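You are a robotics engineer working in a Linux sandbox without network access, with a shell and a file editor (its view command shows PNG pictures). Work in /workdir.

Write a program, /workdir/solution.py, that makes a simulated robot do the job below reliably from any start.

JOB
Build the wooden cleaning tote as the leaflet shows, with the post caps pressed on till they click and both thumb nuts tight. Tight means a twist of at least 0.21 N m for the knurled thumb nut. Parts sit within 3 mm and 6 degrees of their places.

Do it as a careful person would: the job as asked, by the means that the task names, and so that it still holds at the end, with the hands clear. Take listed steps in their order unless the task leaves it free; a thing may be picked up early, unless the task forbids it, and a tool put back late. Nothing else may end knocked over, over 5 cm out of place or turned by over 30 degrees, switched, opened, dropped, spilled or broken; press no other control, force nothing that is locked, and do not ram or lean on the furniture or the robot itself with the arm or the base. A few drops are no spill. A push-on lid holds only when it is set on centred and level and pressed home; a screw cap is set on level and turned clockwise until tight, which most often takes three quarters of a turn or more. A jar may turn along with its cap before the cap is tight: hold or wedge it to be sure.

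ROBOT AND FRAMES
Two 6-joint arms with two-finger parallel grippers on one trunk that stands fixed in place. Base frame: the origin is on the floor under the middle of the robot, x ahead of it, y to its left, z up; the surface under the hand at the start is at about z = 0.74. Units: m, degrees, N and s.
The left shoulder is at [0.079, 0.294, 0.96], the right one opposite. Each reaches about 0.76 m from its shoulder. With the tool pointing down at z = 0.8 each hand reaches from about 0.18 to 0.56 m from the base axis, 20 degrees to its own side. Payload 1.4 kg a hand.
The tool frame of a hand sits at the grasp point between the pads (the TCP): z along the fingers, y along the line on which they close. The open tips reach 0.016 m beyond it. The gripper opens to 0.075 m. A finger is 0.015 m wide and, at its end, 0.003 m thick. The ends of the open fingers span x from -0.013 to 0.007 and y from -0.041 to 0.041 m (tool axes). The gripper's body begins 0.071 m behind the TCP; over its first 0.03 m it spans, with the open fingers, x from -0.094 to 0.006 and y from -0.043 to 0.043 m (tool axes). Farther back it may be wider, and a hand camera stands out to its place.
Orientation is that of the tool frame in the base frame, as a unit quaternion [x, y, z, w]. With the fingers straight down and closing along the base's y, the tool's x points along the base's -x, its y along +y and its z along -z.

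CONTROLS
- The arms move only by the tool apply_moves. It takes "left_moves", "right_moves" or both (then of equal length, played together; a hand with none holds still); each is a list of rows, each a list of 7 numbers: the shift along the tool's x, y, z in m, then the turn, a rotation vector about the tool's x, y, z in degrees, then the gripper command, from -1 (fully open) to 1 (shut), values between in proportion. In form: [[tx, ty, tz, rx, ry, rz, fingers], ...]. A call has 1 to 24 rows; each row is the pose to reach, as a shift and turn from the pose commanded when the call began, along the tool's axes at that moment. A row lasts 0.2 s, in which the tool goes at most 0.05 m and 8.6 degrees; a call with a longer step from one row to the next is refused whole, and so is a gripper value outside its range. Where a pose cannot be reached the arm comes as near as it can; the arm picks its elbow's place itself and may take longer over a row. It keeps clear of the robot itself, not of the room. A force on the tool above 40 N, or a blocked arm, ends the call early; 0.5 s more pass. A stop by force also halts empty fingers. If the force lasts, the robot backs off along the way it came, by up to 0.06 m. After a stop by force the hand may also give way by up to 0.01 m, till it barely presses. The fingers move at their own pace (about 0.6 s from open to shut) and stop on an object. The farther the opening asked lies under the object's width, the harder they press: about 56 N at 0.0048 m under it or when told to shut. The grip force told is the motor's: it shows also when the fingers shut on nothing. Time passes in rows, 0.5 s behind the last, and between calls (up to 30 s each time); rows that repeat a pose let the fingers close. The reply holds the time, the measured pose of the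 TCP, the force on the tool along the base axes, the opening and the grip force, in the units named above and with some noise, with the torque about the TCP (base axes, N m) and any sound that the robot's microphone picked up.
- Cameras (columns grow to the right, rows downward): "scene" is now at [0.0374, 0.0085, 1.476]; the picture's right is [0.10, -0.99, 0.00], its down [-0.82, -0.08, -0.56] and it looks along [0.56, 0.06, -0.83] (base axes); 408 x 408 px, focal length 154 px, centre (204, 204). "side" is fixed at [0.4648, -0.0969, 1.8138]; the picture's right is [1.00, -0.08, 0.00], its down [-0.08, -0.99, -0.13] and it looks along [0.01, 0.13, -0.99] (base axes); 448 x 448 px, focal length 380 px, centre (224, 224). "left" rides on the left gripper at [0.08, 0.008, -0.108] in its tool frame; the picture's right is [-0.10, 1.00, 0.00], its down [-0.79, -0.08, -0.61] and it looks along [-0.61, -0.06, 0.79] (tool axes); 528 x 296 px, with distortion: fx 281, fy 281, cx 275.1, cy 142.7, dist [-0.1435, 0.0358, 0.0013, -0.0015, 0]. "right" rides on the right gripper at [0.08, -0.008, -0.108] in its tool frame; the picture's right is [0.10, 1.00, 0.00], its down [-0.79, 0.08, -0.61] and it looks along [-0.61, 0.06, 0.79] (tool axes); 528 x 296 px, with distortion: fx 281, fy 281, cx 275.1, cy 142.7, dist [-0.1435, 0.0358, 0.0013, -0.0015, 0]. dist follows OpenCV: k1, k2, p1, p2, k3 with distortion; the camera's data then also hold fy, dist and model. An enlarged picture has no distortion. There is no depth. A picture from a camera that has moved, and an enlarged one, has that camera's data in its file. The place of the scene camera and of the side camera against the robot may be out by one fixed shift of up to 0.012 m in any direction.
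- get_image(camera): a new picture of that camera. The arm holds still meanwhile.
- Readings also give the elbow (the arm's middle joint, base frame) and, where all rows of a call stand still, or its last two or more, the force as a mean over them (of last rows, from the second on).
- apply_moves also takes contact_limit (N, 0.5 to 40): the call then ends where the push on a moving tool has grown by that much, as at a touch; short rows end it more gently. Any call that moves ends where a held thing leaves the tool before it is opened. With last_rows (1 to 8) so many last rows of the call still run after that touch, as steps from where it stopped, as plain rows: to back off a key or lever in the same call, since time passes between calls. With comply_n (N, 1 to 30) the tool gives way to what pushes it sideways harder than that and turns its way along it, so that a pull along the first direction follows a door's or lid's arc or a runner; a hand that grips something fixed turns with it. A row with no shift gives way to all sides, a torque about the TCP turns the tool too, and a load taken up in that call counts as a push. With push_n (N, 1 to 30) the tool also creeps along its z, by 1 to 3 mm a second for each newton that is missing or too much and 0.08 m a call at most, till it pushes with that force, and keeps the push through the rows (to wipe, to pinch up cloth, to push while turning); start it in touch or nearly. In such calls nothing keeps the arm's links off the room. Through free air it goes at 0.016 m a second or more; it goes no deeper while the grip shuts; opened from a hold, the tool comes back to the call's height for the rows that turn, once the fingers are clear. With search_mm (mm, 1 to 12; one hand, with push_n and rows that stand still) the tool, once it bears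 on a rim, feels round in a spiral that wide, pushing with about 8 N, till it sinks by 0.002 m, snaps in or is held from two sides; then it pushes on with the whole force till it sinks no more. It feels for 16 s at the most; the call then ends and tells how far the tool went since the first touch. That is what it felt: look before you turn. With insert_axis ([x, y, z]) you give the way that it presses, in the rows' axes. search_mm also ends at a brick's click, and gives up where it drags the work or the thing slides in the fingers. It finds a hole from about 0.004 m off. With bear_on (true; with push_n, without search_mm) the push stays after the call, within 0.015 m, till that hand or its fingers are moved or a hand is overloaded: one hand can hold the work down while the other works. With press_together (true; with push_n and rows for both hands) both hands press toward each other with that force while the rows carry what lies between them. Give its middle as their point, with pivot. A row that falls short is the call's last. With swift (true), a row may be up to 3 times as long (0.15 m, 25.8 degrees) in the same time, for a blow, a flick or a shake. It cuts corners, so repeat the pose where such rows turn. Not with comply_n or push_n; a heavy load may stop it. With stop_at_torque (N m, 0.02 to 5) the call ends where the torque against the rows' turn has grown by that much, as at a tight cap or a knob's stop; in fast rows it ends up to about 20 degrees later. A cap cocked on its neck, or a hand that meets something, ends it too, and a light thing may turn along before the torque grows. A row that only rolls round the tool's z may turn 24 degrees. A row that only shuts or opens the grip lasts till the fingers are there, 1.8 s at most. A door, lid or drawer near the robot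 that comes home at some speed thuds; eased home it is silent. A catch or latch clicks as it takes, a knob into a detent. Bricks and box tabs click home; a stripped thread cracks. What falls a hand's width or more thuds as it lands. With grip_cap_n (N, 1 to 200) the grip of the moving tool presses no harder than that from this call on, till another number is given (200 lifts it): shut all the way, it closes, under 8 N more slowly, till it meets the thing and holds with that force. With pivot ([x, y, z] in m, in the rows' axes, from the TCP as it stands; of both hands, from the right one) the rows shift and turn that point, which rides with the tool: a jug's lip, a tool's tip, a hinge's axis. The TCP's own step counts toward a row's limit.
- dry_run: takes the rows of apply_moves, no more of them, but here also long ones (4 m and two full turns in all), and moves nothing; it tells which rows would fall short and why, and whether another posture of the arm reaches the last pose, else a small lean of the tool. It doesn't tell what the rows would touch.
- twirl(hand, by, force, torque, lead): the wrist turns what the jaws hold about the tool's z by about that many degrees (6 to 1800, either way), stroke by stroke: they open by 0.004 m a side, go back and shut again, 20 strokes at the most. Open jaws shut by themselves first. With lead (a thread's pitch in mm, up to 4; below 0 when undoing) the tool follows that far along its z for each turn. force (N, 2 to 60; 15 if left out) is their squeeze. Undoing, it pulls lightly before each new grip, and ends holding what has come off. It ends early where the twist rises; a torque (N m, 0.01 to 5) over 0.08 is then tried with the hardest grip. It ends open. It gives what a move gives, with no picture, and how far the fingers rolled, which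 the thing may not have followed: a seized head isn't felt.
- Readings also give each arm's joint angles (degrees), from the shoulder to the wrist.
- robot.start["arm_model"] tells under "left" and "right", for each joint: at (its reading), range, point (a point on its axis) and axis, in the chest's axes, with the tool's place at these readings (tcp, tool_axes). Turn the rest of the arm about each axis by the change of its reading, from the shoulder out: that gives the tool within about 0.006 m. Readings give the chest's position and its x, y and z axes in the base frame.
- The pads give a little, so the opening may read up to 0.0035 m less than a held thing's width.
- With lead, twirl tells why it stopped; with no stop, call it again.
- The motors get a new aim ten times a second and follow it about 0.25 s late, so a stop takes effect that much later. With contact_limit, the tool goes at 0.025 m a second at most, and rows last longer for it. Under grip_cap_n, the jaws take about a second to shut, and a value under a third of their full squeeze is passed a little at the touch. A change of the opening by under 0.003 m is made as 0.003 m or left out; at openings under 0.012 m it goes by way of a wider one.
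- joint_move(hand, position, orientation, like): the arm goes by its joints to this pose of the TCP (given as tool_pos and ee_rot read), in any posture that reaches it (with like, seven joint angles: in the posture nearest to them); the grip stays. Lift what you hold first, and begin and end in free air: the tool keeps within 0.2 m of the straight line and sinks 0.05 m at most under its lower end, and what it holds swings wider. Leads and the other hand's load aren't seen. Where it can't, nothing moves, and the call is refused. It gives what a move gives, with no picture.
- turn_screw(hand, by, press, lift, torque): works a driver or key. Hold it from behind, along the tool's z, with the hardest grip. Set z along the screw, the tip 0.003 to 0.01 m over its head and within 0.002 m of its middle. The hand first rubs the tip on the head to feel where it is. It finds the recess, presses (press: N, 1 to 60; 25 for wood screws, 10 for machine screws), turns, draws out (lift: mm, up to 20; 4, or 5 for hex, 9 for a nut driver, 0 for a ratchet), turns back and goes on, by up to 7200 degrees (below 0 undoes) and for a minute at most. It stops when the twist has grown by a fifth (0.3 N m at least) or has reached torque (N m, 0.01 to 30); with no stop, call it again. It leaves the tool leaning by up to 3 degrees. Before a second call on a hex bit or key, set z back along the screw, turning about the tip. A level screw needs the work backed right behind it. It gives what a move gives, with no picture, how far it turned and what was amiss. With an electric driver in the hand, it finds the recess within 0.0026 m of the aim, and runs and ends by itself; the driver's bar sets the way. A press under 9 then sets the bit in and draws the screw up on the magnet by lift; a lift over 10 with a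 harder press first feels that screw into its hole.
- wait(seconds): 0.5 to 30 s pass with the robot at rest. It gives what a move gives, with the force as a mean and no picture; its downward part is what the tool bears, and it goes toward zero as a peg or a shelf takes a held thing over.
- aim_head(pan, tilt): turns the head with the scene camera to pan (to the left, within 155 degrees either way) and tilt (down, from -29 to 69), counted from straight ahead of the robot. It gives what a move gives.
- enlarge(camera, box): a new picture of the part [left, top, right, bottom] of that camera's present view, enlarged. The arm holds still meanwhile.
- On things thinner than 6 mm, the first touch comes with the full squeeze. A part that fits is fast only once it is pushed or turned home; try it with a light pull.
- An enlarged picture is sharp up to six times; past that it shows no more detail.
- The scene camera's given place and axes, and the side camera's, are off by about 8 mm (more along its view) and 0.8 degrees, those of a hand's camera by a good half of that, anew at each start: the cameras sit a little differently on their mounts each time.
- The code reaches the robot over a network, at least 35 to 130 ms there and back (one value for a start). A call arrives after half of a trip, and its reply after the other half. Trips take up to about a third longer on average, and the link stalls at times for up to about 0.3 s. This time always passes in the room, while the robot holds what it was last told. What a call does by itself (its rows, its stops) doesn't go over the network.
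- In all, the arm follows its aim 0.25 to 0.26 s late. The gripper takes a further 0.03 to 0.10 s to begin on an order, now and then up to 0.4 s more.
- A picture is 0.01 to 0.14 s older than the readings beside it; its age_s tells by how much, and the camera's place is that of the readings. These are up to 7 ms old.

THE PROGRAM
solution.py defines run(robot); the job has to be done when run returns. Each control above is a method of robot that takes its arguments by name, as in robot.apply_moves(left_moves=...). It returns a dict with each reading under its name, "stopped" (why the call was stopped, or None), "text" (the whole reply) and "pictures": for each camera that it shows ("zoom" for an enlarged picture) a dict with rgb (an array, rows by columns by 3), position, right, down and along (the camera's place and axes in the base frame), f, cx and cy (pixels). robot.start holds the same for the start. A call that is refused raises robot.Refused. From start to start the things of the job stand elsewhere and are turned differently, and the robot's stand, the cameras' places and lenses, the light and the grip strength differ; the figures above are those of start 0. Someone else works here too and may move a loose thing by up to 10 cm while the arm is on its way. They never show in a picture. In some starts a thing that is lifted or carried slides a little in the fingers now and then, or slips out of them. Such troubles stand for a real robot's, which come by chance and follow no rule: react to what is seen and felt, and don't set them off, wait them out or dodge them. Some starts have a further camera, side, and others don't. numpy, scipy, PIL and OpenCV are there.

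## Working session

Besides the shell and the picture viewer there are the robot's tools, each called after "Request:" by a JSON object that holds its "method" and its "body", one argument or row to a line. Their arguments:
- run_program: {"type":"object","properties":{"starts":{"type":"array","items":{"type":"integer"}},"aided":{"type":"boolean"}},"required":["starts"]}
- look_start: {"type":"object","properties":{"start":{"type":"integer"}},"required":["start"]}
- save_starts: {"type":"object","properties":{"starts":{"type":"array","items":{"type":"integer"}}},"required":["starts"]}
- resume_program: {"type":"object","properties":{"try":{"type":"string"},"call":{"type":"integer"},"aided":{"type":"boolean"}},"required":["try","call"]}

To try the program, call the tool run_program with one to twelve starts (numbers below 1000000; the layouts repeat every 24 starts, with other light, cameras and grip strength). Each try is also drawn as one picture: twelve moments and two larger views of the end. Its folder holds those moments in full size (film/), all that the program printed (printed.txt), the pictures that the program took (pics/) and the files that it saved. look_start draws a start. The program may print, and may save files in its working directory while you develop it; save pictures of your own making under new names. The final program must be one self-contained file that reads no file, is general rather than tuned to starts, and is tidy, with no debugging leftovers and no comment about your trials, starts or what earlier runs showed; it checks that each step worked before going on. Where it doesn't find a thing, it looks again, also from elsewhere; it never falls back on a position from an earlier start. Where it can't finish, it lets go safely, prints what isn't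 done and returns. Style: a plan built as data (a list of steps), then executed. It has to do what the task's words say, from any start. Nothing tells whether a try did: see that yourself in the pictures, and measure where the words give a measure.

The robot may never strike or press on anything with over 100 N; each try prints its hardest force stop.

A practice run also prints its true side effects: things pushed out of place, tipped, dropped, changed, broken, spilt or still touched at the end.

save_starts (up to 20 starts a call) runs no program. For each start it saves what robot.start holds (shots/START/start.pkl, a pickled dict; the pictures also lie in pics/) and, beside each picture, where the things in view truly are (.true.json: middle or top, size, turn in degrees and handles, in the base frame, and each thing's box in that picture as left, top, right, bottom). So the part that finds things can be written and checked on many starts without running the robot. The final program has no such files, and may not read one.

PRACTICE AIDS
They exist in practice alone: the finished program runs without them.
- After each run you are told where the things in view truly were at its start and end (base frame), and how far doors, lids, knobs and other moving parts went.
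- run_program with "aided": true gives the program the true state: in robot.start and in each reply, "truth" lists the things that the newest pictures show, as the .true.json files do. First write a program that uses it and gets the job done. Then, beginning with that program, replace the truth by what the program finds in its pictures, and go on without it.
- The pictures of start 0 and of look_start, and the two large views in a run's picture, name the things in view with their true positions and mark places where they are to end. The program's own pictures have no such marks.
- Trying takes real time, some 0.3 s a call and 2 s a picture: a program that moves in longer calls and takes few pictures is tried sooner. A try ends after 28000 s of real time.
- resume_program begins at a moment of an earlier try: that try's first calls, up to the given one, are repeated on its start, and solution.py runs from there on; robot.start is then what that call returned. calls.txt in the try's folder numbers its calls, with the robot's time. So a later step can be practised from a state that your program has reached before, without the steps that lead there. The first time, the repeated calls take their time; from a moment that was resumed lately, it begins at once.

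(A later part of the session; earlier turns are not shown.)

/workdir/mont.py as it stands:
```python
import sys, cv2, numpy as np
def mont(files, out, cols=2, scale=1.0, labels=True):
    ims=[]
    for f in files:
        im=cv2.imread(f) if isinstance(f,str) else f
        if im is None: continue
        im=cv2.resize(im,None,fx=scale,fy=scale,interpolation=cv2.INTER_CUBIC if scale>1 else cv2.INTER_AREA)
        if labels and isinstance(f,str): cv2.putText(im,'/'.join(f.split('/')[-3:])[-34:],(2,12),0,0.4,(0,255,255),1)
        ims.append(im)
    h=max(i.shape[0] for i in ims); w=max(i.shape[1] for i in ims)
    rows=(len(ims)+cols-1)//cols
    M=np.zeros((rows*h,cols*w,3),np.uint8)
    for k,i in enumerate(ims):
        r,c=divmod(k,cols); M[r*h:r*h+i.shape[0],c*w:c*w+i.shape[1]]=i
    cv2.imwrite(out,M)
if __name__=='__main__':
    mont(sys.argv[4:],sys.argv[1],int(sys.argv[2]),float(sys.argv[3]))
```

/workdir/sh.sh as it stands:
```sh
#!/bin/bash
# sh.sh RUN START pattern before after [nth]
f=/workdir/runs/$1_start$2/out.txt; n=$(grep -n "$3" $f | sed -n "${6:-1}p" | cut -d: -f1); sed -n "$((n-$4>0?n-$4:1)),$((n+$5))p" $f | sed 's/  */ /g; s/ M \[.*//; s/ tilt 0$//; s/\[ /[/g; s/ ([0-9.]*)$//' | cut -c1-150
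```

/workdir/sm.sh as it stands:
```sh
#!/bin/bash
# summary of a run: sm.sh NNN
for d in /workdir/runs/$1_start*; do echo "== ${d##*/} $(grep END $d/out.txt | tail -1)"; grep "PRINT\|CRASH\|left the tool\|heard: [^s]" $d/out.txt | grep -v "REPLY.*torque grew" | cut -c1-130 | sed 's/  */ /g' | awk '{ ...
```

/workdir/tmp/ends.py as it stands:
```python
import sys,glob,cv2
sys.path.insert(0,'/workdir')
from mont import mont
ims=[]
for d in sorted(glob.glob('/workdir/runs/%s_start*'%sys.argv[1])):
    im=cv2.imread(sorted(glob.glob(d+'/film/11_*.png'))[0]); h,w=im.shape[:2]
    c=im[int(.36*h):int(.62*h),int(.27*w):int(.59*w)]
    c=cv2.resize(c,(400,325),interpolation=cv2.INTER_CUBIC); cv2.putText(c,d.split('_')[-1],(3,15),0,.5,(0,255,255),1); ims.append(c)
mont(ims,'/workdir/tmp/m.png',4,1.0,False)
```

Request:
{"method": "run_program", "body": {
  "starts": [201,202,109,87,77,212,213,214,215,216,217,218],
  "aided": false
}}

```text
start 201: the program ran to its end; ended at 1609 s after 1036 calls; force stops 0; side effects: none; picture: runs/035_start201/film.png
truly, at the start (base frame, m): tote base middle [0.396, 0.187, 0.834], turned 3.0 degrees; grooved post middle [0.213, -0.213, 0.78], turned 172.0 degrees; grooved post middle [0.184, 0.056, 0.78], turned 6.0 degrees; grooved post middle [0.242, -0.026, 0.78], turned -144.0 degrees; grooved post middle [0.438, 0.071, 0.78], turned 2.0 degrees; tote panel middle [0.188, 0.426, 0.783], turned -89.0 degrees; tote panel middle [0.256, 0.427, 0.783], turned -89.0 degrees; tote panel middle [0.29, 0.427, 0.783], turned -89.0 degrees; tote panel middle [0.392, 0.428, 0.783], turned -89.0 degrees; tote panel middle [0.222, 0.426, 0.783], turned -89.0 degrees; tote panel middle [0.358, 0.428, 0.783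], turned -89.0 degrees; tote panel middle [0.324, 0.427, 0.783], turned -89.0 degrees; handle bar middle [0.244, 0.314, 0.747], turned 88.0 degrees; post cap middle [0.359, 0.017, 0.751], turned 119.0 degrees; post cap middle [0.363, -0.096, 0.751], turned -28.0 degrees; post cap middle [0.366, -0.203, 0.751], turned -124.0 degrees
truly, at the end (base frame, m): tote base middle [0.396, 0.183, 0.834], turned 4.0 degrees; grooved post middle [0.283, 0.231, 0.79], turned 93.0 degrees; grooved post middle [0.29, 0.121, 0.79], turned -88.0 degrees; grooved post middle [0.509, 0.135, 0.79], turned -86.0 degrees; grooved post middle [0.502, 0.245, 0.79], turned 4.0 degrees; tote panel middle [0.454, 0.131, 0.792], turned -176.0 degrees; tote panel middle [0.338, 0.234, 0.792], turned -176.0 degrees; tote panel middle [0.344, 0.124, 0.792], turned -176.0 degrees; tote panel middle [0.448, 0.241, 0.792], turned -176.0 degrees; tote panel middle [0.287, 0.176, 0.792], turned 94.0 degrees; tote panel middle [0.505, 0.19, 0.792], turned -87.0 degrees; tote panel middle [0.396, 0.183, 0.792], turned 94.0 degrees; handle bar middle [0.396, 0.183, 0.912], turned -176.0 degrees; post cap middle [0.502, 0.244, 0.841], turned 124.0 degrees; post cap middle [0.509, 0.135, 0.841], turned -159.0 degrees; post cap middle [0.29, 0.121, 0.841], turned -15.0 degrees

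start 202: the program ran to its end; ended at 1785 s after 1153 calls; force stops 0; side effects: none; picture: runs/035_start202/film.png
truly, at the start (base frame, m): tote base middle [0.51, 0.13, 0.834], turned -90.0 degrees; grooved post middle [0.67, 0.092, 0.78], turned -129.0 degrees; grooved post middle [0.346, 0.119, 0.78], turned -39.0 degrees; grooved post middle [0.3, -0.107, 0.78], turned -21.0 degrees; grooved post middle [0.645, 0.199, 0.78], turned 5.0 degrees; tote panel middle [0.46, 0.418, 0.783], turned -117.0 degrees; tote panel middle [0.52, 0.386, 0.783], turned -117.0 degrees; tote panel middle [0.551, 0.371, 0.783], turned -117.0 degrees; tote panel middle [0.641, 0.324, 0.783], turned -117.0 degrees; tote panel middle [0.49, 0.402, 0.783], turned -117.0 degrees; tote panel middle [0.611, 0.339, 0.783], turned -117.0 degrees; tote panel middle [0.581, 0.355, 0.783], turned -117.0 degrees; handle bar middle [0.339, 0.24, 0.747], turned -18.0 degrees; post cap middle [0.501, -0.232, 0.751], turned 113.0 degrees; post cap middle [0.388, -0.126, 0.751], turned 178.0 degrees; post cap middle [0.502, -0.373, 0.751], turned -38.0 degrees
truly, at the end (base frame, m): tote base middle [0.411, 0.122, 0.834], turned -121.0 degrees; grooved post middle [0.42, 0.244, 0.79], turned 149.0 degrees; grooved post middle [0.403, -0.001, 0.79], turned 59.0 degrees; grooved post middle [0.308, 0.056, 0.79], turned -30.0 degrees; grooved post middle [0.515, 0.188, 0.79], turned -30.0 degrees; tote panel middle [0.393, 0.197, 0.792], turned -121.0 degrees; tote panel middle [0.336, 0.103, 0.792], turned 59.0 degrees; tote panel middle [0.431, 0.047, 0.792], turned 59.0 degrees; tote panel middle [0.487, 0.141, 0.792], turned -121.0 degrees; tote panel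 middle [0.356, 0.027, 0.792], turned 149.0 degrees; tote panel middle [0.468, 0.216, 0.792], turned 149.0 degrees; tote panel middle [0.411, 0.122, 0.792], turned 149.0 degrees; handle bar middle [0.411, 0.122, 0.912], turned -121.0 degrees; post cap middle [0.515, 0.188, 0.841], turned -38.0 degrees; post cap middle [0.402, -0.001, 0.841], turned -36.0 degrees; post cap middle [0.42, 0.244, 0.841], turned -53.0 degrees

start 109: the program ran to its end; ended at 1773 s after 1069 calls; force stops 0; side effects: none; picture: runs/035_start109/film.png
truly, at the start (base frame, m): tote base middle [0.324, 0.115, 0.834], turned -92.0 degrees; grooved post middle [0.295, -0.147, 0.78], turned 55.0 degrees; grooved post middle [0.341, -0.268, 0.78], turned 140.0 degrees; grooved post middle [0.207, -0.225, 0.78], turned -89.0 degrees; grooved post middle [0.414, -0.36, 0.78], turned -147.0 degrees; tote panel middle [0.28, 0.428, 0.783], turned -93.0 degrees; tote panel middle [0.348, 0.425, 0.783], turned -93.0 degrees; tote panel middle [0.382, 0.423, 0.783], turned -93.0 degrees; tote panel middle [0.484, 0.418, 0.783], turned -93.0 degrees; tote panel middle [0.314, 0.427, 0.783], turned -93.0 degrees; tote panel middle [0.45, 0.42, 0.783], turned -93.0 degrees; tote panel middle [0.416, 0.422, 0.783], turned -93.0 degrees; handle bar middle [0.238, 0.324, 0.747], turned 94.0 degrees; post cap middle [0.195, -0.042, 0.751], turned 46.0 degrees; post cap middle [0.353, -0.077, 0.751], turned -117.0 degrees; post cap middle [0.295, -0.09, 0.751], turned -148.0 degrees
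truly, at the end (base frame, m): tote base middle [0.43, 0.189, 0.834], turned -122.0 degrees; grooved post middle [0.418, 0.067, 0.79], turned 58.0 degrees; grooved post middle [0.325, 0.125, 0.79], turned -122.0 degrees; grooved post middle [0.534, 0.253, 0.79], turned -30.0 degrees; grooved post middle [0.441, 0.311, 0.79], turned 148.0 degrees; tote panel middle [0.354, 0.171, 0.792], turned 58.0 degrees; tote panel middle [0.447, 0.113, 0.792], turned 58.0 degrees; tote panel middle [0.505, 0.206, 0.792], turned -122.0 degrees; tote panel middle [0.413, 0.264, 0.792], turned -122.0 degrees; tote panel middle [0.487, 0.282, 0.792], turned 148.0 degrees; tote panel middle [0.371, 0.096, 0.792], turned 148.0 degrees; tote panel middle [0.429, 0.189, 0.792], turned 148.0 degrees; handle bar middle [0.429, 0.189, 0.912], turned 58.0 degrees; post cap middle [0.441, 0.311, 0.841], turned 30.0 degrees; post cap middle [0.325, 0.124, 0.841], turned -33.0 degrees; post cap middle [0.418, 0.066, 0.841], turned 91.0 degrees

start 87: the program ran to its end; ended at 2550 s after 1486 calls; force stops 0; side effects: none; picture: runs/035_start87/film.png
truly, at the start (base frame, m): tote base middle [0.479, 0.062, 0.834], turned -157.0 degrees; grooved post middle [0.464, -0.316, 0.78], turned -54.0 degrees; grooved post middle [0.466, -0.092, 0.78], turned -89.0 degrees; grooved post middle [0.298, -0.272, 0.78], turned 93.0 degrees; grooved post middle [0.369, -0.121, 0.78], turned 16.0 degrees; tote panel middle [0.217, 0.309, 0.783], turned -108.0 degrees; tote panel middle [0.281, 0.288, 0.783], turned -108.0 degrees; tote panel middle [0.314, 0.277, 0.783], turned -108.0 degrees; tote panel middle [0.411, 0.246, 0.783], turned -108.0 degrees; tote panel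 middle [0.249, 0.298, 0.783], turned -108.0 degrees; tote panel middle [0.378, 0.256, 0.783], turned -108.0 degrees; tote panel middle [0.346, 0.267, 0.783], turned -108.0 degrees; handle bar middle [0.267, 0.047, 0.747], turned 1.0 degrees; post cap middle [0.411, -0.216, 0.751], turned -99.0 degrees; post cap middle [0.502, -0.38, 0.751], turned -143.0 degrees; post cap middle [0.209, -0.202, 0.751], turned -124.0 degrees
truly, at the end (base frame, m): tote base middle [0.412, -0.131, 0.834], turned -99.0 degrees; grooved post middle [0.34, -0.232, 0.79], turned -99.0 degrees; grooved post middle [0.448, -0.249, 0.79], turned -98.0 degrees; grooved post middle [0.483, -0.032, 0.79], turned 170.0 degrees; grooved post middle [0.376, -0.014, 0.79], turned 171.0 degrees; tote panel middle [0.348, -0.178, 0.792], turned 81.0 degrees; tote panel middle [0.367, -0.068, 0.792], turned 80.0 degrees; tote panel middle [0.457, -0.194, 0.792], turned 81.0 degrees; tote panel middle [0.475, -0.085, 0.792], turned 81.0 degrees; tote panel middle [0.43, -0.022, 0.792], turned 171.0 degrees; tote panel middle [0.394, -0.24, 0.792], turned 171.0 degrees; tote panel middle [0.412, -0.131, 0.792], turned 171.0 degrees; handle bar middle [0.412, -0.132, 0.912], turned 80.0 degrees; post cap middle [0.375, -0.014, 0.841], turned -124.0 degrees; post cap middle [0.34, -0.231, 0.841], turned -143.0 degrees; post cap middle [0.448, -0.249, 0.841], turned -45.0 degrees

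start 77: the program ran to its end; ended at 1855 s after 1121 calls; force stops 0; side effects: none; picture: runs/035_start77/film.png
truly, at the start (base frame, m): tote base middle [0.426, 0.154, 0.834], turned -89.0 degrees; grooved post middle [0.375, -0.326, 0.78], turned -78.0 degrees; grooved post middle [0.376, -0.096, 0.78], turned 69.0 degrees; grooved post middle [0.487, -0.244, 0.78], turned -103.0 degrees; grooved post middle [0.226, 0.013, 0.78], turned 45.0 degrees; tote panel middle [0.285, 0.366, 0.783], turned -92.0 degrees; tote panel middle [0.353, 0.363, 0.783], turned -92.0 degrees; tote panel middle [0.387, 0.362, 0.783], turned -92.0 degrees; tote panel middle [0.489, 0.357, 0.783], turned -92.0 degrees; tote panel middle [0.319, 0.365, 0.783], turned -92.0 degrees; tote panel middle [0.455, 0.359, 0.783], turned -92.0 degrees; tote panel middle [0.421, 0.36, 0.783], turned -92.0 degrees; handle bar middle [0.252, 0.146, 0.747], turned -1.0 degrees; post cap middle [0.495, -0.368, 0.751], turned -49.0 degrees; post cap middle [0.378, -0.425, 0.751], turned -33.0 degrees; post cap middle [0.472, -0.056, 0.751], turned 149.0 degrees
truly, at the end (base frame, m): tote base middle [0.384, 0.119, 0.834], turned -105.0 degrees; grooved post middle [0.465, 0.211, 0.79], turned 76.0 degrees; grooved post middle [0.359, 0.239, 0.79], turned -105.0 degrees; grooved post middle [0.408, -0.002, 0.79], turned -14.0 degrees; grooved post middle [0.302, 0.026, 0.79], turned -16.0 degrees; tote panel middle [0.451, 0.158, 0.792], turned -105.0 degrees; tote panel middle [0.316, 0.079, 0.792], turned 75.0 degrees; tote panel middle [0.422, 0.052, 0.792], turned 75.0 degrees; tote panel middle [0.345, 0.185, 0.792], turned -105.0 degrees; tote panel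 middle [0.355, 0.012, 0.792], turned 165.0 degrees; tote panel middle [0.412, 0.225, 0.792], turned 165.0 degrees; tote panel middle [0.383, 0.119, 0.792], turned 165.0 degrees; handle bar middle [0.383, 0.119, 0.912], turned 75.0 degrees; post cap middle [0.465, 0.211, 0.841], turned -33.0 degrees; post cap middle [0.359, 0.239, 0.841], turned 87.0 degrees; post cap middle [0.408, -0.002, 0.841], turned 150.0 degrees

start 212: the program ran to its end; ended at 1827 s after 1116 calls; force stops 0; side effects: none; picture: runs/035_start212/film.png
truly, at the start (base frame, m): tote base middle [0.442, 0.118, 0.834], turned -164.0 degrees; grooved post middle [0.263, -0.426, 0.78], turned -44.0 degrees; grooved post middle [0.456, -0.238, 0.78], turned 51.0 degrees; grooved post middle [0.234, -0.204, 0.78], turned 45.0 degrees; grooved post middle [0.462, -0.395, 0.78], turned 137.0 degrees; tote panel middle [0.366, 0.3, 0.783], turned -63.0 degrees; tote panel middle [0.427, 0.331, 0.783], turned -63.0 degrees; tote panel middle [0.457, 0.346, 0.783], turned -63.0 degrees; tote panel middle [0.549, 0.392, 0.783], turned -63.0 degrees; tote panel middle [0.397, 0.315, 0.783], turned -63.0 degrees; tote panel middle [0.518, 0.376, 0.783], turned -63.0 degrees; tote panel middle [0.488, 0.361, 0.783], turned -63.0 degrees; handle bar middle [0.367, -0.099, 0.747], turned 34.0 degrees; post cap middle [0.213, -0.059, 0.751], turned 2.0 degrees; post cap middle [0.47, -0.08, 0.751], turned 175.0 degrees; post cap middle [0.307, -0.352, 0.751], turned 6.0 degrees
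truly, at the end (base frame, m): tote base middle [0.385, 0.084, 0.834], turned -133.0 degrees; grooved post middle [0.27, 0.041, 0.79], turned 138.0 degrees; grooved post middle [0.5, 0.126, 0.79], turned -42.0 degrees; grooved post middle [0.42, 0.202, 0.79], turned 48.0 degrees; grooved post middle [0.35, -0.034, 0.79], turned 137.0 degrees; tote panel middle [0.307, 0.081, 0.792], turned -133.0 degrees; tote panel middle [0.388, 0.006, 0.792], turned -133.0 degrees; tote panel middle [0.463, 0.086, 0.792], turned 47.0 degrees; tote panel middle [0.383, 0.161, 0.792], turned -133.0 degrees; tote panel middle [0.46, 0.164, 0.792], turned -43.0 degrees; tote panel middle [0.31, 0.004, 0.792], turned -43.0 degrees; tote panel middle [0.385, 0.084, 0.792], turned -43.0 degrees; handle bar middle [0.386, 0.084, 0.912], turned 47.0 degrees; post cap middle [0.351, -0.034, 0.841], turned -57.0 degrees; post cap middle [0.42, 0.202, 0.841], turned 27.0 degrees; post cap middle [0.5, 0.127, 0.841], turned -22.0 degrees

start 213: the program ran to its end; ended at 1785 s after 1140 calls; force stops 0; side effects: none; picture: runs/035_start213/film.png
truly, at the start (base frame, m): tote base middle [0.514, 0.082, 0.834], turned 102.0 degrees; grooved post middle [0.443, -0.296, 0.78], turned -63.0 degrees; grooved post middle [0.708, 0.07, 0.78], turned -134.0 degrees; grooved post middle [0.573, -0.271, 0.78], turned 76.0 degrees; grooved post middle [0.55, -0.418, 0.78], turned 161.0 degrees; tote panel middle [0.394, 0.336, 0.783], turned -79.0 degrees; tote panel middle [0.461, 0.349, 0.783], turned -79.0 degrees; tote panel middle [0.494, 0.356, 0.783], turned -79.0 degrees; tote panel middle [0.594, 0.376, 0.783], turned -79.0 degrees; tote panel middle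 [0.427, 0.342, 0.783], turned -79.0 degrees; tote panel middle [0.561, 0.369, 0.783], turned -79.0 degrees; tote panel middle [0.527, 0.362, 0.783], turned -79.0 degrees; handle bar middle [0.364, 0.045, 0.747], turned 166.0 degrees; post cap middle [0.463, -0.212, 0.751], turned 146.0 degrees; post cap middle [0.618, -0.44, 0.751], turned 60.0 degrees; post cap middle [0.562, -0.124, 0.751], turned -111.0 degrees
truly, at the end (base frame, m): tote base middle [0.355, 0.083, 0.834], turned 88.0 degrees; grooved post middle [0.406, -0.028, 0.79], turned -91.0 degrees; grooved post middle [0.304, 0.195, 0.79], turned 87.0 degrees; grooved post middle [0.414, 0.191, 0.79], turned -1.0 degrees; grooved post middle [0.296, -0.025, 0.79], turned -94.0 degrees; tote panel middle [0.408, 0.027, 0.792], turned -92.0 degrees; tote panel middle [0.302, 0.141, 0.792], turned 88.0 degrees; tote panel middle [0.412, 0.136, 0.792], turned 88.0 degrees; tote panel middle [0.298, 0.03, 0.792], turned 88.0 degrees; tote panel middle [0.352, -0.027, 0.792], turned -2.0 degrees; tote panel middle [0.359, 0.192, 0.792], turned -2.0 degrees; tote panel middle [0.356, 0.083, 0.792], turned 178.0 degrees; handle bar middle [0.355, 0.084, 0.912], turned -92.0 degrees; post cap middle [0.296, -0.025, 0.841], turned 160.0 degrees; post cap middle [0.304, 0.195, 0.841], turned -136.0 degrees; post cap middle [0.414, 0.191, 0.841], turned 53.0 degrees

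start 214: the program ran to its end; ended at 1764 s after 1148 calls; force stops 0; side effects: none; picture: runs/035_start214/film.png
truly, at the start (base frame, m): tote base middle [0.482, 0.034, 0.834], turned -83.0 degrees; grooved post middle [0.24, 0.074, 0.78], turned -13.0 degrees; grooved post middle [0.372, -0.259, 0.78], turned 165.0 degrees; grooved post middle [0.265, -0.056, 0.78], turned 94.0 degrees; grooved post middle [0.281, -0.234, 0.78], turned -52.0 degrees; tote panel middle [0.445, 0.326, 0.783], turned -111.0 degrees; tote panel middle [0.509, 0.302, 0.783], turned -111.0 degrees; tote panel middle [0.541, 0.29, 0.783], turned -111.0 degrees; tote panel middle [0.636, 0.255, 0.783], turned -111.0 degrees; tote panel middle [0.477, 0.314, 0.783], turned -111.0 degrees; tote panel middle [0.604, 0.267, 0.783], turned -111.0 degrees; tote panel middle [0.573, 0.279, 0.783], turned -111.0 degrees; handle bar middle [0.341, 0.089, 0.747], turned 176.0 degrees; post cap middle [0.323, -0.358, 0.751], turned 176.0 degrees; post cap middle [0.456, -0.331, 0.751], turned -144.0 degrees; post cap middle [0.277, -0.157, 0.751], turned 3.0 degrees
truly, at the end (base frame, m): tote base middle [0.383, 0.096, 0.834], turned -113.0 degrees; grooved post middle [0.289, 0.016, 0.79], turned -23.0 degrees; grooved post middle [0.375, 0.218, 0.79], turned -21.0 degrees; grooved post middle [0.476, 0.176, 0.79], turned 67.0 degrees; tote panel middle [0.456, 0.125, 0.792], turned -113.0 degrees; tote panel middle [0.354, 0.168, 0.792], turned -113.0 degrees; tote panel middle [0.413, 0.024, 0.792], turned 67.0 degrees; tote panel middle [0.311, 0.067, 0.792], turned -113.0 degrees; tote panel middle [0.34, -0.006, 0.792], turned 157.0 degrees; tote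 panel middle [0.426, 0.197, 0.792], turned 157.0 degrees; tote panel middle [0.383, 0.096, 0.792], turned 157.0 degrees; handle bar middle [0.383, 0.097, 0.912], turned -113.0 degrees; post cap middle [0.476, 0.176, 0.841], turned -42.0 degrees; post cap middle [0.375, 0.219, 0.841], turned -31.0 degrees; post cap middle [0.391, -0.027, 0.841], turned 85.0 degrees; post cap middle [0.29, 0.016, 0.841], turned -101.0 degrees

start 215: the program ran to its end; ended at 1864 s after 1118 calls; force stops 0; side effects: none; picture: runs/035_start215/film.png
truly, at the start (base frame, m): tote base middle [0.478, 0.121, 0.834], turned 82.0 degrees; grooved post middle [0.516, -0.299, 0.78], turned -179.0 degrees; grooved post middle [0.533, -0.184, 0.78], turned -123.0 degrees; grooved post middle [0.499, -0.064, 0.78], turned 12.0 degrees; grooved post middle [0.474, -0.329, 0.78], turned 106.0 degrees; tote panel middle [0.281, 0.38, 0.783], turned -100.0 degrees; tote panel middle [0.348, 0.368, 0.783], turned -100.0 degrees; tote panel middle [0.381, 0.362, 0.783], turned -100.0 degrees; tote panel middle [0.482, 0.344, 0.783], turned -100.0 degrees; tote panel middle [0.315, 0.374, 0.783], turned -100.0 degrees; tote panel middle [0.448, 0.35, 0.783], turned -100.0 degrees; tote panel middle [0.415, 0.356, 0.783], turned -100.0 degrees; handle bar middle [0.295, -0.014, 0.747], turned 111.0 degrees; post cap middle [0.566, -0.423, 0.751], turned -20.0 degrees; post cap middle [0.43, -0.116, 0.751], turned 62.0 degrees; post cap middle [0.256, -0.211, 0.751], turned 76.0 degrees
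truly, at the end (base frame, m): tote base middle [0.391, 0.118, 0.834], turned 67.0 degrees; grooved post middle [0.398, -0.004, 0.79], turned 157.0 degrees; grooved post middle [0.485, 0.198, 0.79], turned -23.0 degrees; grooved post middle [0.384, 0.241, 0.79], turned -23.0 degrees; grooved post middle [0.297, 0.039, 0.79], turned 67.0 degrees; tote panel middle [0.463, 0.146, 0.792], turned -113.0 degrees; tote panel middle [0.319, 0.089, 0.792], turned 67.0 degrees; tote panel middle [0.419, 0.046, 0.792], turned 67.0 degrees; tote panel middle [0.362, 0.19, 0.792], turned -113.0 degrees; tote panel middle [0.348, 0.018, 0.792], turned 157.0 degrees; tote panel middle [0.435, 0.22, 0.792], turned 157.0 degrees; tote panel middle [0.391, 0.118, 0.792], turned 157.0 degrees; handle bar middle [0.391, 0.118, 0.912], turned -113.0 degrees; post cap middle [0.398, -0.005, 0.841], turned 63.0 degrees; post cap middle [0.384, 0.241, 0.841], turned 144.0 degrees; post cap middle [0.297, 0.038, 0.841], turned 9.0 degrees

start 216: the program ran to its end; ended at 1702 s after 1106 calls; force stops 0; side effects: none; picture: runs/035_start216/film.png
truly, at the start (base frame, m): tote base middle [0.555, 0.201, 0.834], turned 174.0 degrees; grooved post middle [0.477, -0.415, 0.78], turned -153.0 degrees; grooved post middle [0.426, 0.074, 0.78], turned 12.0 degrees; grooved post middle [0.38, -0.198, 0.78], turned 14.0 degrees; grooved post middle [0.405, -0.099, 0.78], turned -70.0 degrees; tote panel middle [0.352, 0.427, 0.783], turned -106.0 degrees; tote panel middle [0.417, 0.408, 0.783], turned -106.0 degrees; tote panel middle [0.45, 0.399, 0.783], turned -106.0 degrees; tote panel middle [0.548, 0.37, 0.783], turned -106.0 degrees; tote panel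 middle [0.385, 0.418, 0.783], turned -106.0 degrees; tote panel middle [0.515, 0.38, 0.783], turned -106.0 degrees; tote panel middle [0.482, 0.389, 0.783], turned -106.0 degrees; handle bar middle [0.354, 0.063, 0.747], turned -12.0 degrees; post cap middle [0.572, -0.044, 0.751], turned -98.0 degrees; post cap middle [0.323, -0.157, 0.751], turned 132.0 degrees; post cap middle [0.522, 0.03, 0.751], turned -33.0 degrees
truly, at the end (base frame, m): tote base middle [0.369, 0.073, 0.834], turned -97.0 degrees; grooved post middle [0.411, -0.043, 0.79], turned 176.0 degrees; grooved post middle [0.327, 0.188, 0.79], turned -97.0 degrees; grooved post middle [0.302, -0.03, 0.79], turned -7.0 degrees; grooved post middle [0.436, 0.176, 0.79], turned -96.0 degrees; tote panel middle [0.321, 0.134, 0.792], turned 83.0 degrees; tote panel middle [0.308, 0.025, 0.792], turned 83.0 degrees; tote panel middle [0.417, 0.012, 0.792], turned 83.0 degrees; tote panel middle [0.43, 0.121, 0.792], turned 83.0 degrees; tote panel middle [0.382, 0.182, 0.792], turned 173.0 degrees; tote panel middle [0.356, -0.037, 0.792], turned 173.0 degrees; tote panel middle [0.369, 0.073, 0.792], turned 173.0 degrees; handle bar middle [0.369, 0.073, 0.912], turned 83.0 degrees; post cap middle [0.411, -0.043, 0.841], turned 179.0 degrees; post cap middle [0.327, 0.189, 0.841], turned 170.0 degrees; post cap middle [0.437, 0.176, 0.841], turned -40.0 degrees

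start 217: the program ran to its end; ended at 1891 s after 1153 calls; force stops 0; side effects: none; picture: runs/035_start217/film.png
truly, at the start (base frame, m): tote base middle [0.486, 0.09, 0.834], turned 86.0 degrees; grooved post middle [0.408, -0.159, 0.78], turned 142.0 degrees; grooved post middle [0.432, -0.236, 0.78], turned 118.0 degrees; grooved post middle [0.322, -0.232, 0.78], turned -141.0 degrees; grooved post middle [0.498, -0.184, 0.78], turned 175.0 degrees; tote panel middle [0.423, 0.412, 0.783], turned -95.0 degrees; tote panel middle [0.491, 0.407, 0.783], turned -95.0 degrees; tote panel middle [0.525, 0.404, 0.783], turned -95.0 degrees; tote panel middle [0.627, 0.396, 0.783], turned -95.0 degrees; tote panel middle [0.457, 0.409, 0.783], turned -95.0 degrees; tote panel middle [0.593, 0.398, 0.783], turned -95.0 degrees; tote panel middle [0.559, 0.401, 0.783], turned -95.0 degrees; handle bar middle [0.36, 0.233, 0.747], turned -174.0 degrees; post cap middle [0.268, -0.244, 0.751], turned 22.0 degrees; post cap middle [0.522, -0.126, 0.751], turned -98.0 degrees; post cap middle [0.546, -0.176, 0.751], turned 121.0 degrees
truly, at the end (base frame, m): tote base middle [0.386, 0.105, 0.834], turned 87.0 degrees; grooved post middle [0.435, -0.008, 0.79], turned 177.0 degrees; grooved post middle [0.447, 0.212, 0.79], turned -3.0 degrees; grooved post middle [0.325, -0.001, 0.79], turned -3.0 degrees; grooved post middle [0.338, 0.218, 0.79], turned -94.0 degrees; tote panel middle [0.329, 0.053, 0.792], turned 87.0 degrees; tote panel middle [0.445, 0.157, 0.792], turned -93.0 degrees; tote panel middle [0.438, 0.047, 0.792], turned 87.0 degrees; tote panel middle [0.335, 0.162, 0.792], turned 86.0 degrees; tote panel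 middle [0.393, 0.214, 0.792], turned 177.0 degrees; tote panel middle [0.38, -0.005, 0.792], turned 177.0 degrees; tote panel middle [0.386, 0.105, 0.792], turned 176.0 degrees; handle bar middle [0.387, 0.104, 0.912], turned -93.0 degrees; post cap middle [0.325, -0.002, 0.841], turned 61.0 degrees; post cap middle [0.447, 0.211, 0.841], turned -96.0 degrees; post cap middle [0.337, 0.218, 0.841], turned 177.0 degrees

start 218: the program ran to its end; ended at 1582 s after 1048 calls; force stops 0; side effects: none; picture: runs/035_start218/film.png
truly, at the start (base frame, m): tote base middle [0.399, -0.01, 0.834], turned 89.0 degrees; grooved post middle [0.323, -0.423, 0.78], turned -146.0 degrees; grooved post middle [0.384, -0.198, 0.78], turned 112.0 degrees; grooved post middle [0.253, -0.213, 0.78], turned 57.0 degrees; grooved post middle [0.354, -0.252, 0.78], turned 90.0 degrees; tote panel middle [0.33, 0.225, 0.783], turned -90.0 degrees; tote panel middle [0.398, 0.225, 0.783], turned -90.0 degrees; tote panel middle [0.432, 0.225, 0.783], turned -90.0 degrees; tote panel middle [0.534, 0.224, 0.783], turned -90.0 degrees; tote panel middle [0.364, 0.225, 0.783], turned -90.0 degrees; tote panel middle [0.5, 0.225, 0.783], turned -90.0 degrees; tote panel middle [0.466, 0.225, 0.783], turned -90.0 degrees; handle bar middle [0.626, -0.034, 0.747], turned -83.0 degrees; post cap middle [0.546, -0.406, 0.751], turned 32.0 degrees; post cap middle [0.252, -0.323, 0.751], turned 106.0 degrees; post cap middle [0.555, -0.295, 0.751], turned -140.0 degrees
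truly, at the end (base frame, m): tote base middle [0.33, 0.013, 0.834], turned 90.0 degrees; grooved post middle [0.274, 0.123, 0.79], turned -179.0 degrees; grooved post middle [0.386, -0.096, 0.79], turned 92.0 degrees; grooved post middle [0.276, -0.097, 0.79], turned 89.0 degrees; grooved post middle [0.384, 0.123, 0.79], turned -179.0 degrees; tote panel middle [0.275, 0.068, 0.792], turned -90.0 degrees; tote panel middle [0.385, 0.068, 0.792], turned -90.0 degrees; tote panel middle [0.385, -0.041, 0.792], turned -90.0 degrees; tote panel middle [0.276, -0.042, 0.792], turned 90.0 degrees; tote panel middle [0.33, -0.097, 0.792], turned 0.0 degrees; tote panel middle [0.33, 0.122, 0.792], turned 0.0 degrees; tote panel middle [0.33, 0.013, 0.792], turned 1.0 degrees; handle bar middle [0.33, 0.013, 0.912], turned -90.0 degrees; post cap middle [0.276, -0.097, 0.841], turned -58.0 degrees; post cap middle [0.275, 0.123, 0.841], turned -41.0 degrees; post cap middle [0.385, 0.124, 0.841], turned 42.0 degrees
```

```bash
cd /workdir && cp tmp/solution_033.py solution.py; ./sm.sh 035 22; python3 tmp/ends.py 035
```

```text
== 035_start109 [1069 1773] END real 2675 cpu 213
[ 549 861] PRINT press on the post cap 1: something has been moved 
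[ 917 1468] PRINT The thumb nut 1 bears 0.46 N m. 
[1065 1763] PRINT The thumb nut 2 bears 0.46 N m. 
[1069 1773] PRINT The tote is built. 
== 035_start201 [1036 1609] END real 2410 cpu 170
[ 210 319] PRINT put in the corner post 4: the post is not as it was seen before 
[ 542 772] PRINT press on the post cap 1: something has been moved 
[ 858 1284] PRINT The thumb nut 1 bears 0.47 N m. 
[1005 1572] PRINT The thumb nut 2 bears 0.45 N m. 
[1036 1609] PRINT The tote is built. 
== 035_start202 [1153 1784] END real 2614 cpu 181
[ 472 687] PRINT put in the white side panel 4: the panel stands otherwise than was thought 
[ 977 1459] PRINT The thumb nut 1 bears 0.43 N m. 
[1123 1747] PRINT The thumb nut 2 bears 0.46 N m. 
[1153 1784] PRINT The tote is built. 
== 035_start212 [1116 1826] END real 2696 cpu 199
[ 112 187] PRINT set the base within reach: the base sticks 
[ 955 1522] PRINT The thumb nut 1 bears 0.47 N m. 
[1111 1816] PRINT The thumb nut 2 bears 0.45 N m. 
[1116 1826] PRINT The tote is built. 
== 035_start213 [1140 1785] END real 2602 cpu 168
[ 951 1442] PRINT The thumb nut 1 bears 0.45 N m. 
[1109 1746] PRINT The thumb nut 2 bears 0.44 N m. 
[1140 1785] PRINT The tote is built. 
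== 035_start214 [1148 1764] END real 2545 cpu 196
[ 925 1378] PRINT screw on the thumb nut 1: the nut does not run down its stud 
[ 987 1483] PRINT The thumb nut 1 bears 0.43 N m. 
[1115 1726] PRINT The thumb nut 2 bears 0.44 N m. 
[1148 1764] PRINT The tote is built. 
== 035_start215 [1118 1864] END real 2770 cpu 178
[ 948 1545] PRINT The thumb nut 1 bears 0.45 N m. 
[1113 1854] PRINT The thumb nut 2 bears 0.45 N m. 
[1118 1864] PRINT The tote is built. 
== 035_start216 [1106 1702] END real 2584 cpu 169
[ 905 1350] PRINT The thumb nut 1 bears 0.43 N m. 
[1101 1692] PRINT The thumb nut 2 bears 0.46 N m. 
[1106 1702] PRINT The tote is built. 
== 035_start217 [1153 1891] END real 2830 cpu 192
[ 806 1248] REPLY apply_moves stopped in row 7 (left hand): the held thing left the tool; the commanded pose is now the measured o
[ 806 1248] PRINT screw on the thumb nut 1: the arm was stopped in row 7 (left hand): the held thing left the tool; the commanded 
[ 973 1565] PRINT The thumb nut 1 bears 0.44 N m. 
[1120 1852] PRINT The thumb nut 2 bears 0.47 N m. 
[1153 1891] PRINT The tote is built. 
== 035_start218 [1048 1582] END real 2388 cpu 151
[ 916 1324] PRINT The thumb nut 1 bears 0.64 N m. 
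[1043 1570] PRINT The thumb nut 2 bears 0.43 N m. 
[1048 1582] PRINT The tote is built. 
== 035_start77 [1121 1855] END real 2867 cpu 197
[ 127 239] PRINT put in the corner post 1: the post does not go in 
[ 174 315] PRINT put in the corner post 1: the post does not go in 
[ 991 1606] PRINT The thumb nut 1 bears 0.48 N m. 
[1116 1844] PRINT The thumb nut 2 bears 0.46 N m. 
[1121 1855] PRINT The tote is built. 
== 035_start87 [1486 2550] END real 3470 cpu 332
[ 116 226] PRINT set the base within reach: something has been moved 
[ 140 280] PRINT set the base within reach: something has been moved 
[ 172 353] PRINT set the base within reach: something has been moved 
[ 189 394] PRINT set the base within reach: something has been moved 
[ 212 446] PRINT set the base within reach: something has been moved 
[ 230 488] PRINT set the base within reach: something has been moved 
[ 251 539] PRINT set the base within reach: something has been moved 
[ 712 1209] PRINT put in the white side panel 4: something holds the hand back 
[1217 2041] PRINT The thumb nut 1 bears 0.47 N m. 
[1220 2045] PRINT screw on the thumb nut 2: no thumb nut 2 is to be seen 
[1274 2148] PRINT screw on the thumb nut 2: something has been moved 
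[1322 2246] PRINT screw on the thumb nut 2: the nut cannot be made out in the fingers 
[1482 2540] PRINT The thumb nut 2 bears 0.43 N m. 
[1486 2550] PRINT The tote is built. 
```

View /workdir/tmp/m.png

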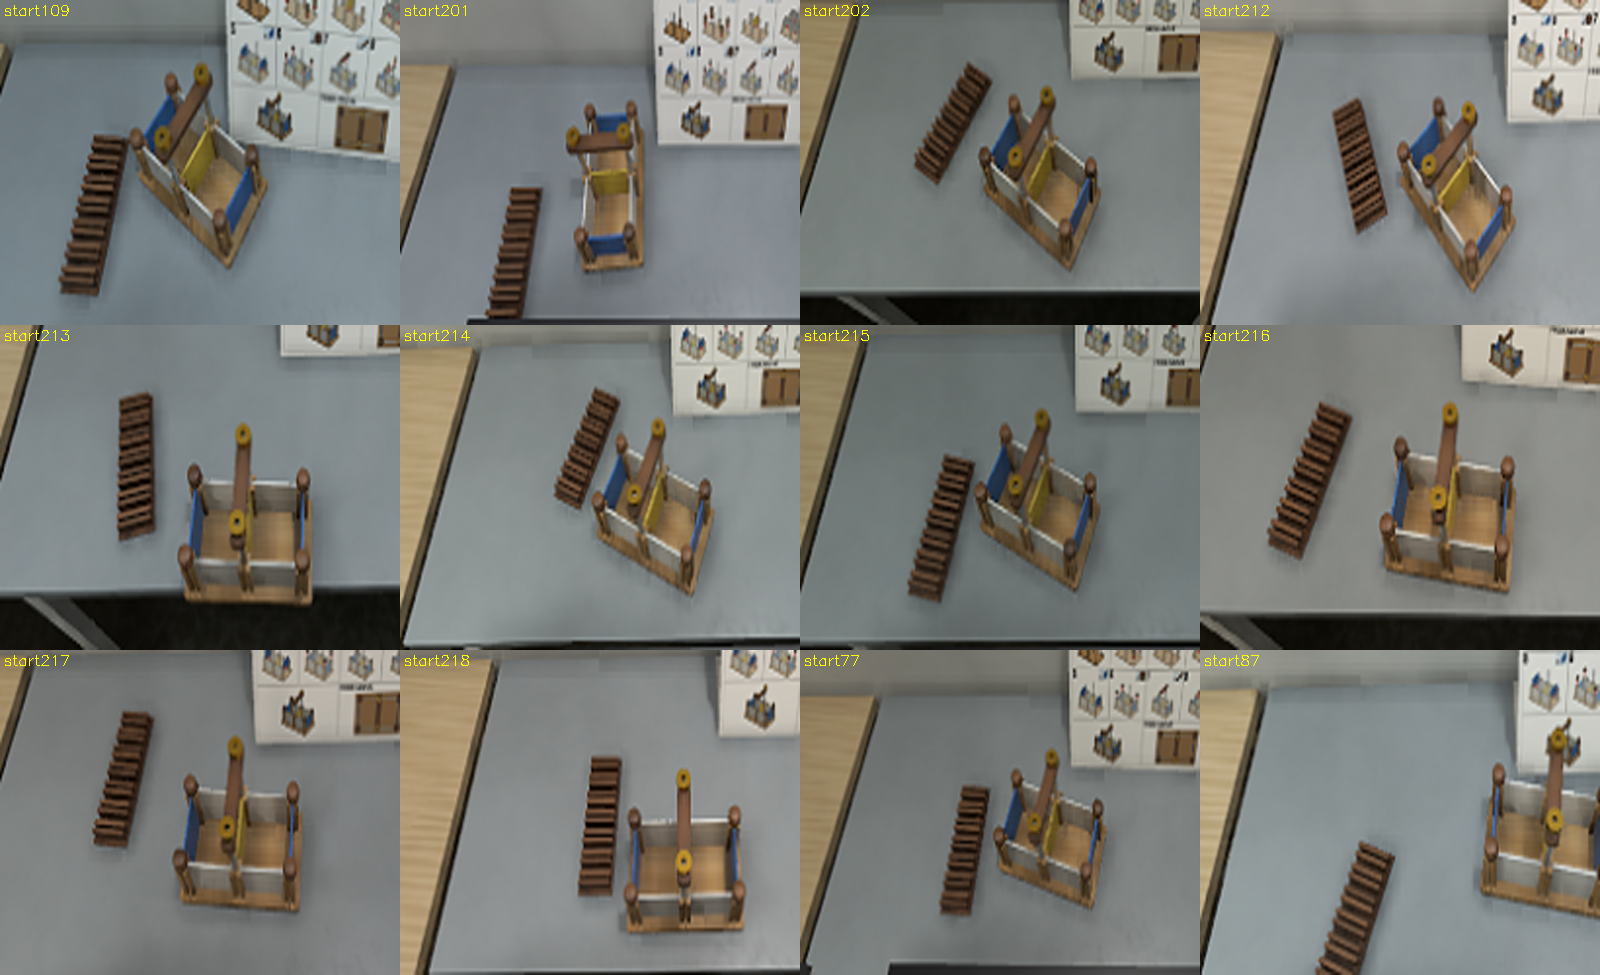

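```bash
cd /workdir && ./sh.sh 035 87 "something has been moved" 14 12 1; echo ......; ./sh.sh 035 87 "something has been moved" 10 6 2; echo .....;  ./sh.sh 035 87 "something has been moved" 10 3 7
```

```text
[104 199] see#58 cap True s0.91 e327 su0 tier0/1 brown d [0.1 0. -0.1 0.1 -0.1 -0. ] 
[104 199] route room 40 mid 28 40 via [21 16 107 54 -11 43 16 39 80 56 -2 60]
[105 204] swing r p[491. -185. 809.] q[11. 49. 74. 57. 1. 70.]
[106 204] see#59 cap True s0.83 e284 su0 tier0/3 brown d [-0. 0. 0.1 0. 0. 0. ] 
[107 206] settle True [1.2 1.1 2.7 1.1 1.1 2.7]
[109 208] grip 50.1
[111 210] see#60 cap True s0.76 e281 su1 tier0/1 brown d [-0.4 -0.1 -1.8 -0.3 -0.2 0.1] 
[111 210] hindrance nut by None
[111 210] ferry nut [195.8 -31.9] 1.2 left [350. 390.]
[111 210] route room 27 mid 40 40 via [-30 15 83 78 6 51 -62 4 104 72 -8 3]
[113 219] swing r p[80. -515. 979.] q[-83. -2. 107. 76. 1. 1.]
[113 219] route room 40 mid 40 17 via [29 -8 114 69 3 -44 -8 0 105 78 6 -47]
[115 226] swing l p[204. -33. 808.] q[-55. 43. 91. 59. 11. -50.]
[116 226] see#61 nut False s0.23 e-14 su1 tier0/3 white d [0. -2. 0.9 -0.3 -0.1 -0.1] 
[116 226] PRINT set the base within reach: something has been moved 
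[117 230] route room 40 mid 40 40 via [-9 21 88 77 8 -37 38 9 98 76 4 -18]
[119 237] swing l p[76. 512. 978.] q[86. -1. 107. 80. -1. 5.]
[127 237] see#62 base True s0.85 e2283 su0 tier0/1 wood d [-0.1 -0. 0.1 0. -0. -0. ] 
[127 237] see#63 leaflet True s0.87 e497 su1 tier0/1 None d [-0.3 0. 0.1 0. 0.1 0. ] 
[127 237] see#64 rack True s0.80 e3332 su0 tier0/1 None d [0. 0. 0. -0. -0. -0.] 
[127 237] see#65 bar True s0.83 e279 su0 tier0/1 brown d [-0.2 0.4 0. 0. 0.1 -0.1] 
[127 237] see#66 post True s0.88 e541 su4 tier0/1 wood d [-0.2 -0.2 0.1 -0. 0. 0. ] 
[127 237] see#67 post True s0.89 e520 su0 tier0/1 wood d [0. -0. -0.1 -0. -0. 0. ] 
[127 237] see#68 post True s0.89 e471 su0 tier0/1 wood d [-0. 0. -0. -0. -0. 0.] 
[127 237] see#69 post True s0.76 e393 su0 tier0/1 wood d [-0. -0. -0. -0. -0. -0.] 
[127 237] see#70 nut True s0.91 e122 su2 tier0/1 yellow d [-0.1 -0. -0. 0. -0. -0. ] 
[127 237] see#71 cap True s0.89 e133 su1 tier0/1 brown d [1. 1.2 0. 0.1 -0. 0. ] 
......
[135 255] recover missing []
[135 255] best_haul base 9.9 left [489. 55.2] -> [350. -0.] turn 60 blockers []
[135 255] hemmed_in [('nut', array([197., -34.]))]
[135 255] hindrance nut by None
[135 255] ferry nut [196.8 -33.8] 1.3 right [370. -335.]
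[135 255] route room 40 mid 40 40 via [4 2 114 63 20 54 44 -1 111 69 10 27]
[137 273] swing l p[81. 512. 971.] q[85. -1. 108. 78. -0. 5.]
[137 273] route room 40 mid 40 10 via [-14 11 113 79 1 -4 31 23 100 73 -4 28]
[139 280] swing r p[200. -32. 808.] q[54. 36. 102. 54. -8. 37.]
[140 280] see#84 nut False s0.35 e12 su5 tier0/3 white d [-5.4 0.9 1.4 0.2 0.3 0.1] 
[140 280] PRINT set the base within reach: something has been moved 
[141 284] route room 40 mid 40 40 via [7 16 93 80 -6 24 -39 6 100 77 -3 12]
[143 290] swing r p[77. -511. 976.] q[-84. -2. 108. 77. 1. 1.]
[151 290] see#85 base True s0.85 e2294 su0 tier0/1 wood d [-0. 0. 0.1 -0. -0. -0. ] 
[151 290] see#86 leaflet True s0.88 e508 su1 tier0/1 None d [-0.2 0. 0.1 0. 0.1 0. ] 
[151 290] see#87 rack True s0.81 e3352 su0 tier0/1 None d [0. 0. 0. -0. -0. -0.] 
[151 290] see#88 bar True s0.83 e280 su0 tier0/1 brown d [-0. 0. -0. 0. 0. -0.] 
.....
[246 513] recover missing []
[246 513] best_haul base 9.9 left [488.7 56.4] -> [350. -0.] turn 60 blockers []
[246 513] hemmed_in [('nut', array([196., -34.]))]
[246 513] hindrance nut by None
[246 513] ferry nut [196.3 -33.9] 2.8 right [370. -335.]
[246 513] route room 40 mid 40 40 via [-1 9 106 65 9 60 42 3 107 70 5 30]
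[248 532] swing l p[82. 511. 973.] q[84. -1. 107. 79. -1. 4.]
[248 532] route room 40 mid 40 10 via [-45 -6 116 69 -5 19 8 -4 116 66 -12 52]
[250 539] swing r p[193. -32. 803.] q[54. 36. 104. 53. -9. 38.]
[251 539] see#199 nut False s0.18 e-15 su4 tier0/3 white d [-2.8 -4.1 0.2 -0.2 0.2 0.1] 
[251 539] PRINT set the base within reach: something has been moved 
[252 543] route room 40 mid 40 40 via [7 15 94 79 -6 25 -39 6 101 77 -3 12]
[254 549] swing r p[80. -514. 979.] q[-84. -2. 107. 77. 0. 1.]
[262 549] see#200 base True s0.85 e2296 su0 tier0/1 wood d [-0. 0. 0. -0. 0. -0.] 
```

```bash
cd /workdir && ./sh.sh 035 87 "something holds the hand back" 22 6 1; echo ......; ./sh.sh 035 214 "does not run down" 40 14 1 | grep -v "grip \|settle\|see#"
```

```text
[695 1185] settle False [0.4 -1.2 0.4 0.2 -1.2 0.6]
[696 1185] see panel None
[696 1185] see#369 base True s0.75 e1148 su2 tier0/1 brown d [2.8 2. -0.2 0.1 -0.3 0.2] 
[697 1186] .1 [-3.1 -1.7 80.4 -3.1 -1.9 81.2] lag [-2.4 6.7 -3.4] F [2.1 -4.4 0.3]
[698 1187] .1 [-2.8 -1.8 79.9 -2.8 -1.6 80.8] lag [-3.1 8.4 -4. ] F [1.9 -4.1 1.5]
[699 1188] .1 [-2.8 -1.8 79.7 -2.8 -1.5 80.6] lag [-3.7 10.2 -4.5] F [2.1 -3.1 0.9]
[700 1189] .1 [-2.8 -2. 80. -2.8 -2.2 80.6] lag [-4.9 12.2 -5.3] F [8. -10.1 4. ]
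[701 1189] .1 [-2.1 -1.4 79.4 -2.1 -1.2 79.7] lag [-5.4 13.7 -5.4] F [-7. 5.6 -1.8]
[702 1190] .1 [-1.7 -1.4 79.4 -1.7 -1.4 79.8] lag [-6.2 14.8 -5.6] F [-6.1 0.8 -0.2]
[702 1190] settle False [1.1 -1.9 0.4 1. -1.9 0.8]
[703 1192] .4 [-1.5 -1.2 78.3 -1.5 -1.3 79.6] lag [-6.6 16. -12.7] F [0.9 -5.4 4. ]
[704 1196] .16 [-1. -1.3 76.6 -1. -0.9 78.7] lag [-7.2 16.3 -11.7] F [-5.2 2.3 0.8]
[705 1199] .16 [-0.8 -1.4 76.6 -0.8 -0.3 78.6] lag [-7.4 17.1 -12.9] F [-8.1 5.1 1.6]
[706 1203] .16 [-1. 0.4 73.6 -0.9 1.5 75.6] lag [-6.5 17.8 -10.1] F [-1.5 -1.4 1.4]
[706 1203] lower panel False 74.6
[707 1204] .3 [-0.7 1.7 78.4 -0.7 2.9 80.1] lag [-5.5 17.2 -0.5] F [-3. -0.5 -1.9]
[708 1204] see panel None
[708 1204] see#371 base True s0.74 e1165 su2 tier0/1 brown d [3.3 2.2 0.4 0.3 -0.4 0.2] 
[709 1206] .1 [-3. 0.3 78. -3. 0.4 79.2] lag [-5.4 18.9 0.2] F [-7.7 5.4 -3.1]
[710 1207] .1 [-3.4 0.1 78.8 -3.3 0.2 80.1] lag [-4.9 20.6 0.1] F [8.1 -11.1 0.6]
[711 1207] .1 [-2.3 0.3 78.5 -2.3 0.4 78.9] lag [-4.7 22. 0.6] F [-4.5 1.5 -3.6]
[712 1209] .4 [-4.5 -0.8 79. -4.5 -0.7 80.2] lag [-0.6 1.8 -0.6] F [4.9 -8. 1.4]
[712 1209] PRINT put in the white side panel 4: something holds the hand back 
[713 1211] route room 5 mid 40 40 via [30 22 46 57 12 55 48 -9 96 48 1 31]
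[715 1221] swing l p[76. 518. 1001.] q[85. -3. 103. 83. -1. 5.]
[723 1221] see#372 base True s0.78 e3423 su13 tier0/1 wood d [-3.1 5.3 0.3 0.4 0. -0.5] 
[723 1221] see#373 leaflet True s0.92 e545 su1 tier0/1 None d [-0.2 0. 0.1 -0. 0.1 0. ] 
[723 1221] see#374 rack True s0.75 e2535 su0 tier0/1 None d [-0. 0. 0. -0. -0. -0.] 
[723 1221] see#375 bar True s0.83 e281 su0 tier0/1 brown d [-0. 0. -0. 0. -0. 0.] 
......
[891 1308] turned False Mz 0.07 F [-7.7 3.6 -0.3] lag 0.2 q6 96.5
[894 1315] turn_once False n24
[895 1315] sight h 6.2 yaw -112.4 [378. 98.4]
[898 1323] turned False Mz 0.08 F [9.1 -4. 3.7] lag 0.3 q6 96.8
[901 1330] turn_once False n24
[902 1330] sight h 5.5 yaw -112.0 [378.2 98.2]
[905 1338] turned False Mz 0.07 F [-0.4 0.5 0.1] lag 0.2 q6 96.7
[908 1345] turn_once False n24
[909 1345] sight h 6.1 yaw -112.0 [379.6 99.1]
[912 1353] turned False Mz 0.10 F [-5.7 2.1 -0.8] lag 0.1 q6 96.7
[915 1361] turn_once False n24
[916 1361] sight h 6.2 yaw -111.9 [380.9 99.7]
[921 1371] turned False Mz 0.02 F [-8.9 3.6 0.3] lag 0.3 q6 96.6
[924 1378] turn_once False n24
[925 1378] sight h 5.9 yaw -111.7 [382. 100.1]
[925 1378] PRINT screw on the thumb nut 1: the nut does not run down its stud 
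[926 1380] route room 28 mid 40 40 via [4 -3 76 79 -7 -48 35 5 90 79 7 -15]
[928 1387] swing l p[80. 513. 982.] q[85. -4. 108. 74. 0. -0.]
[936 1387] survey missing []
[936 1387] recover missing []
[936 1387] route room 40 mid 40 20 via [30 7 97 79 -2 -23 7 21 71 79 -15 -43]
[938 1396] swing l p[428. 75. 971.] q[-32. 36. 58. 81. -14. -76.]
[940 1396] sight h 3.8 yaw -112.2 [379.1 97. ]
```

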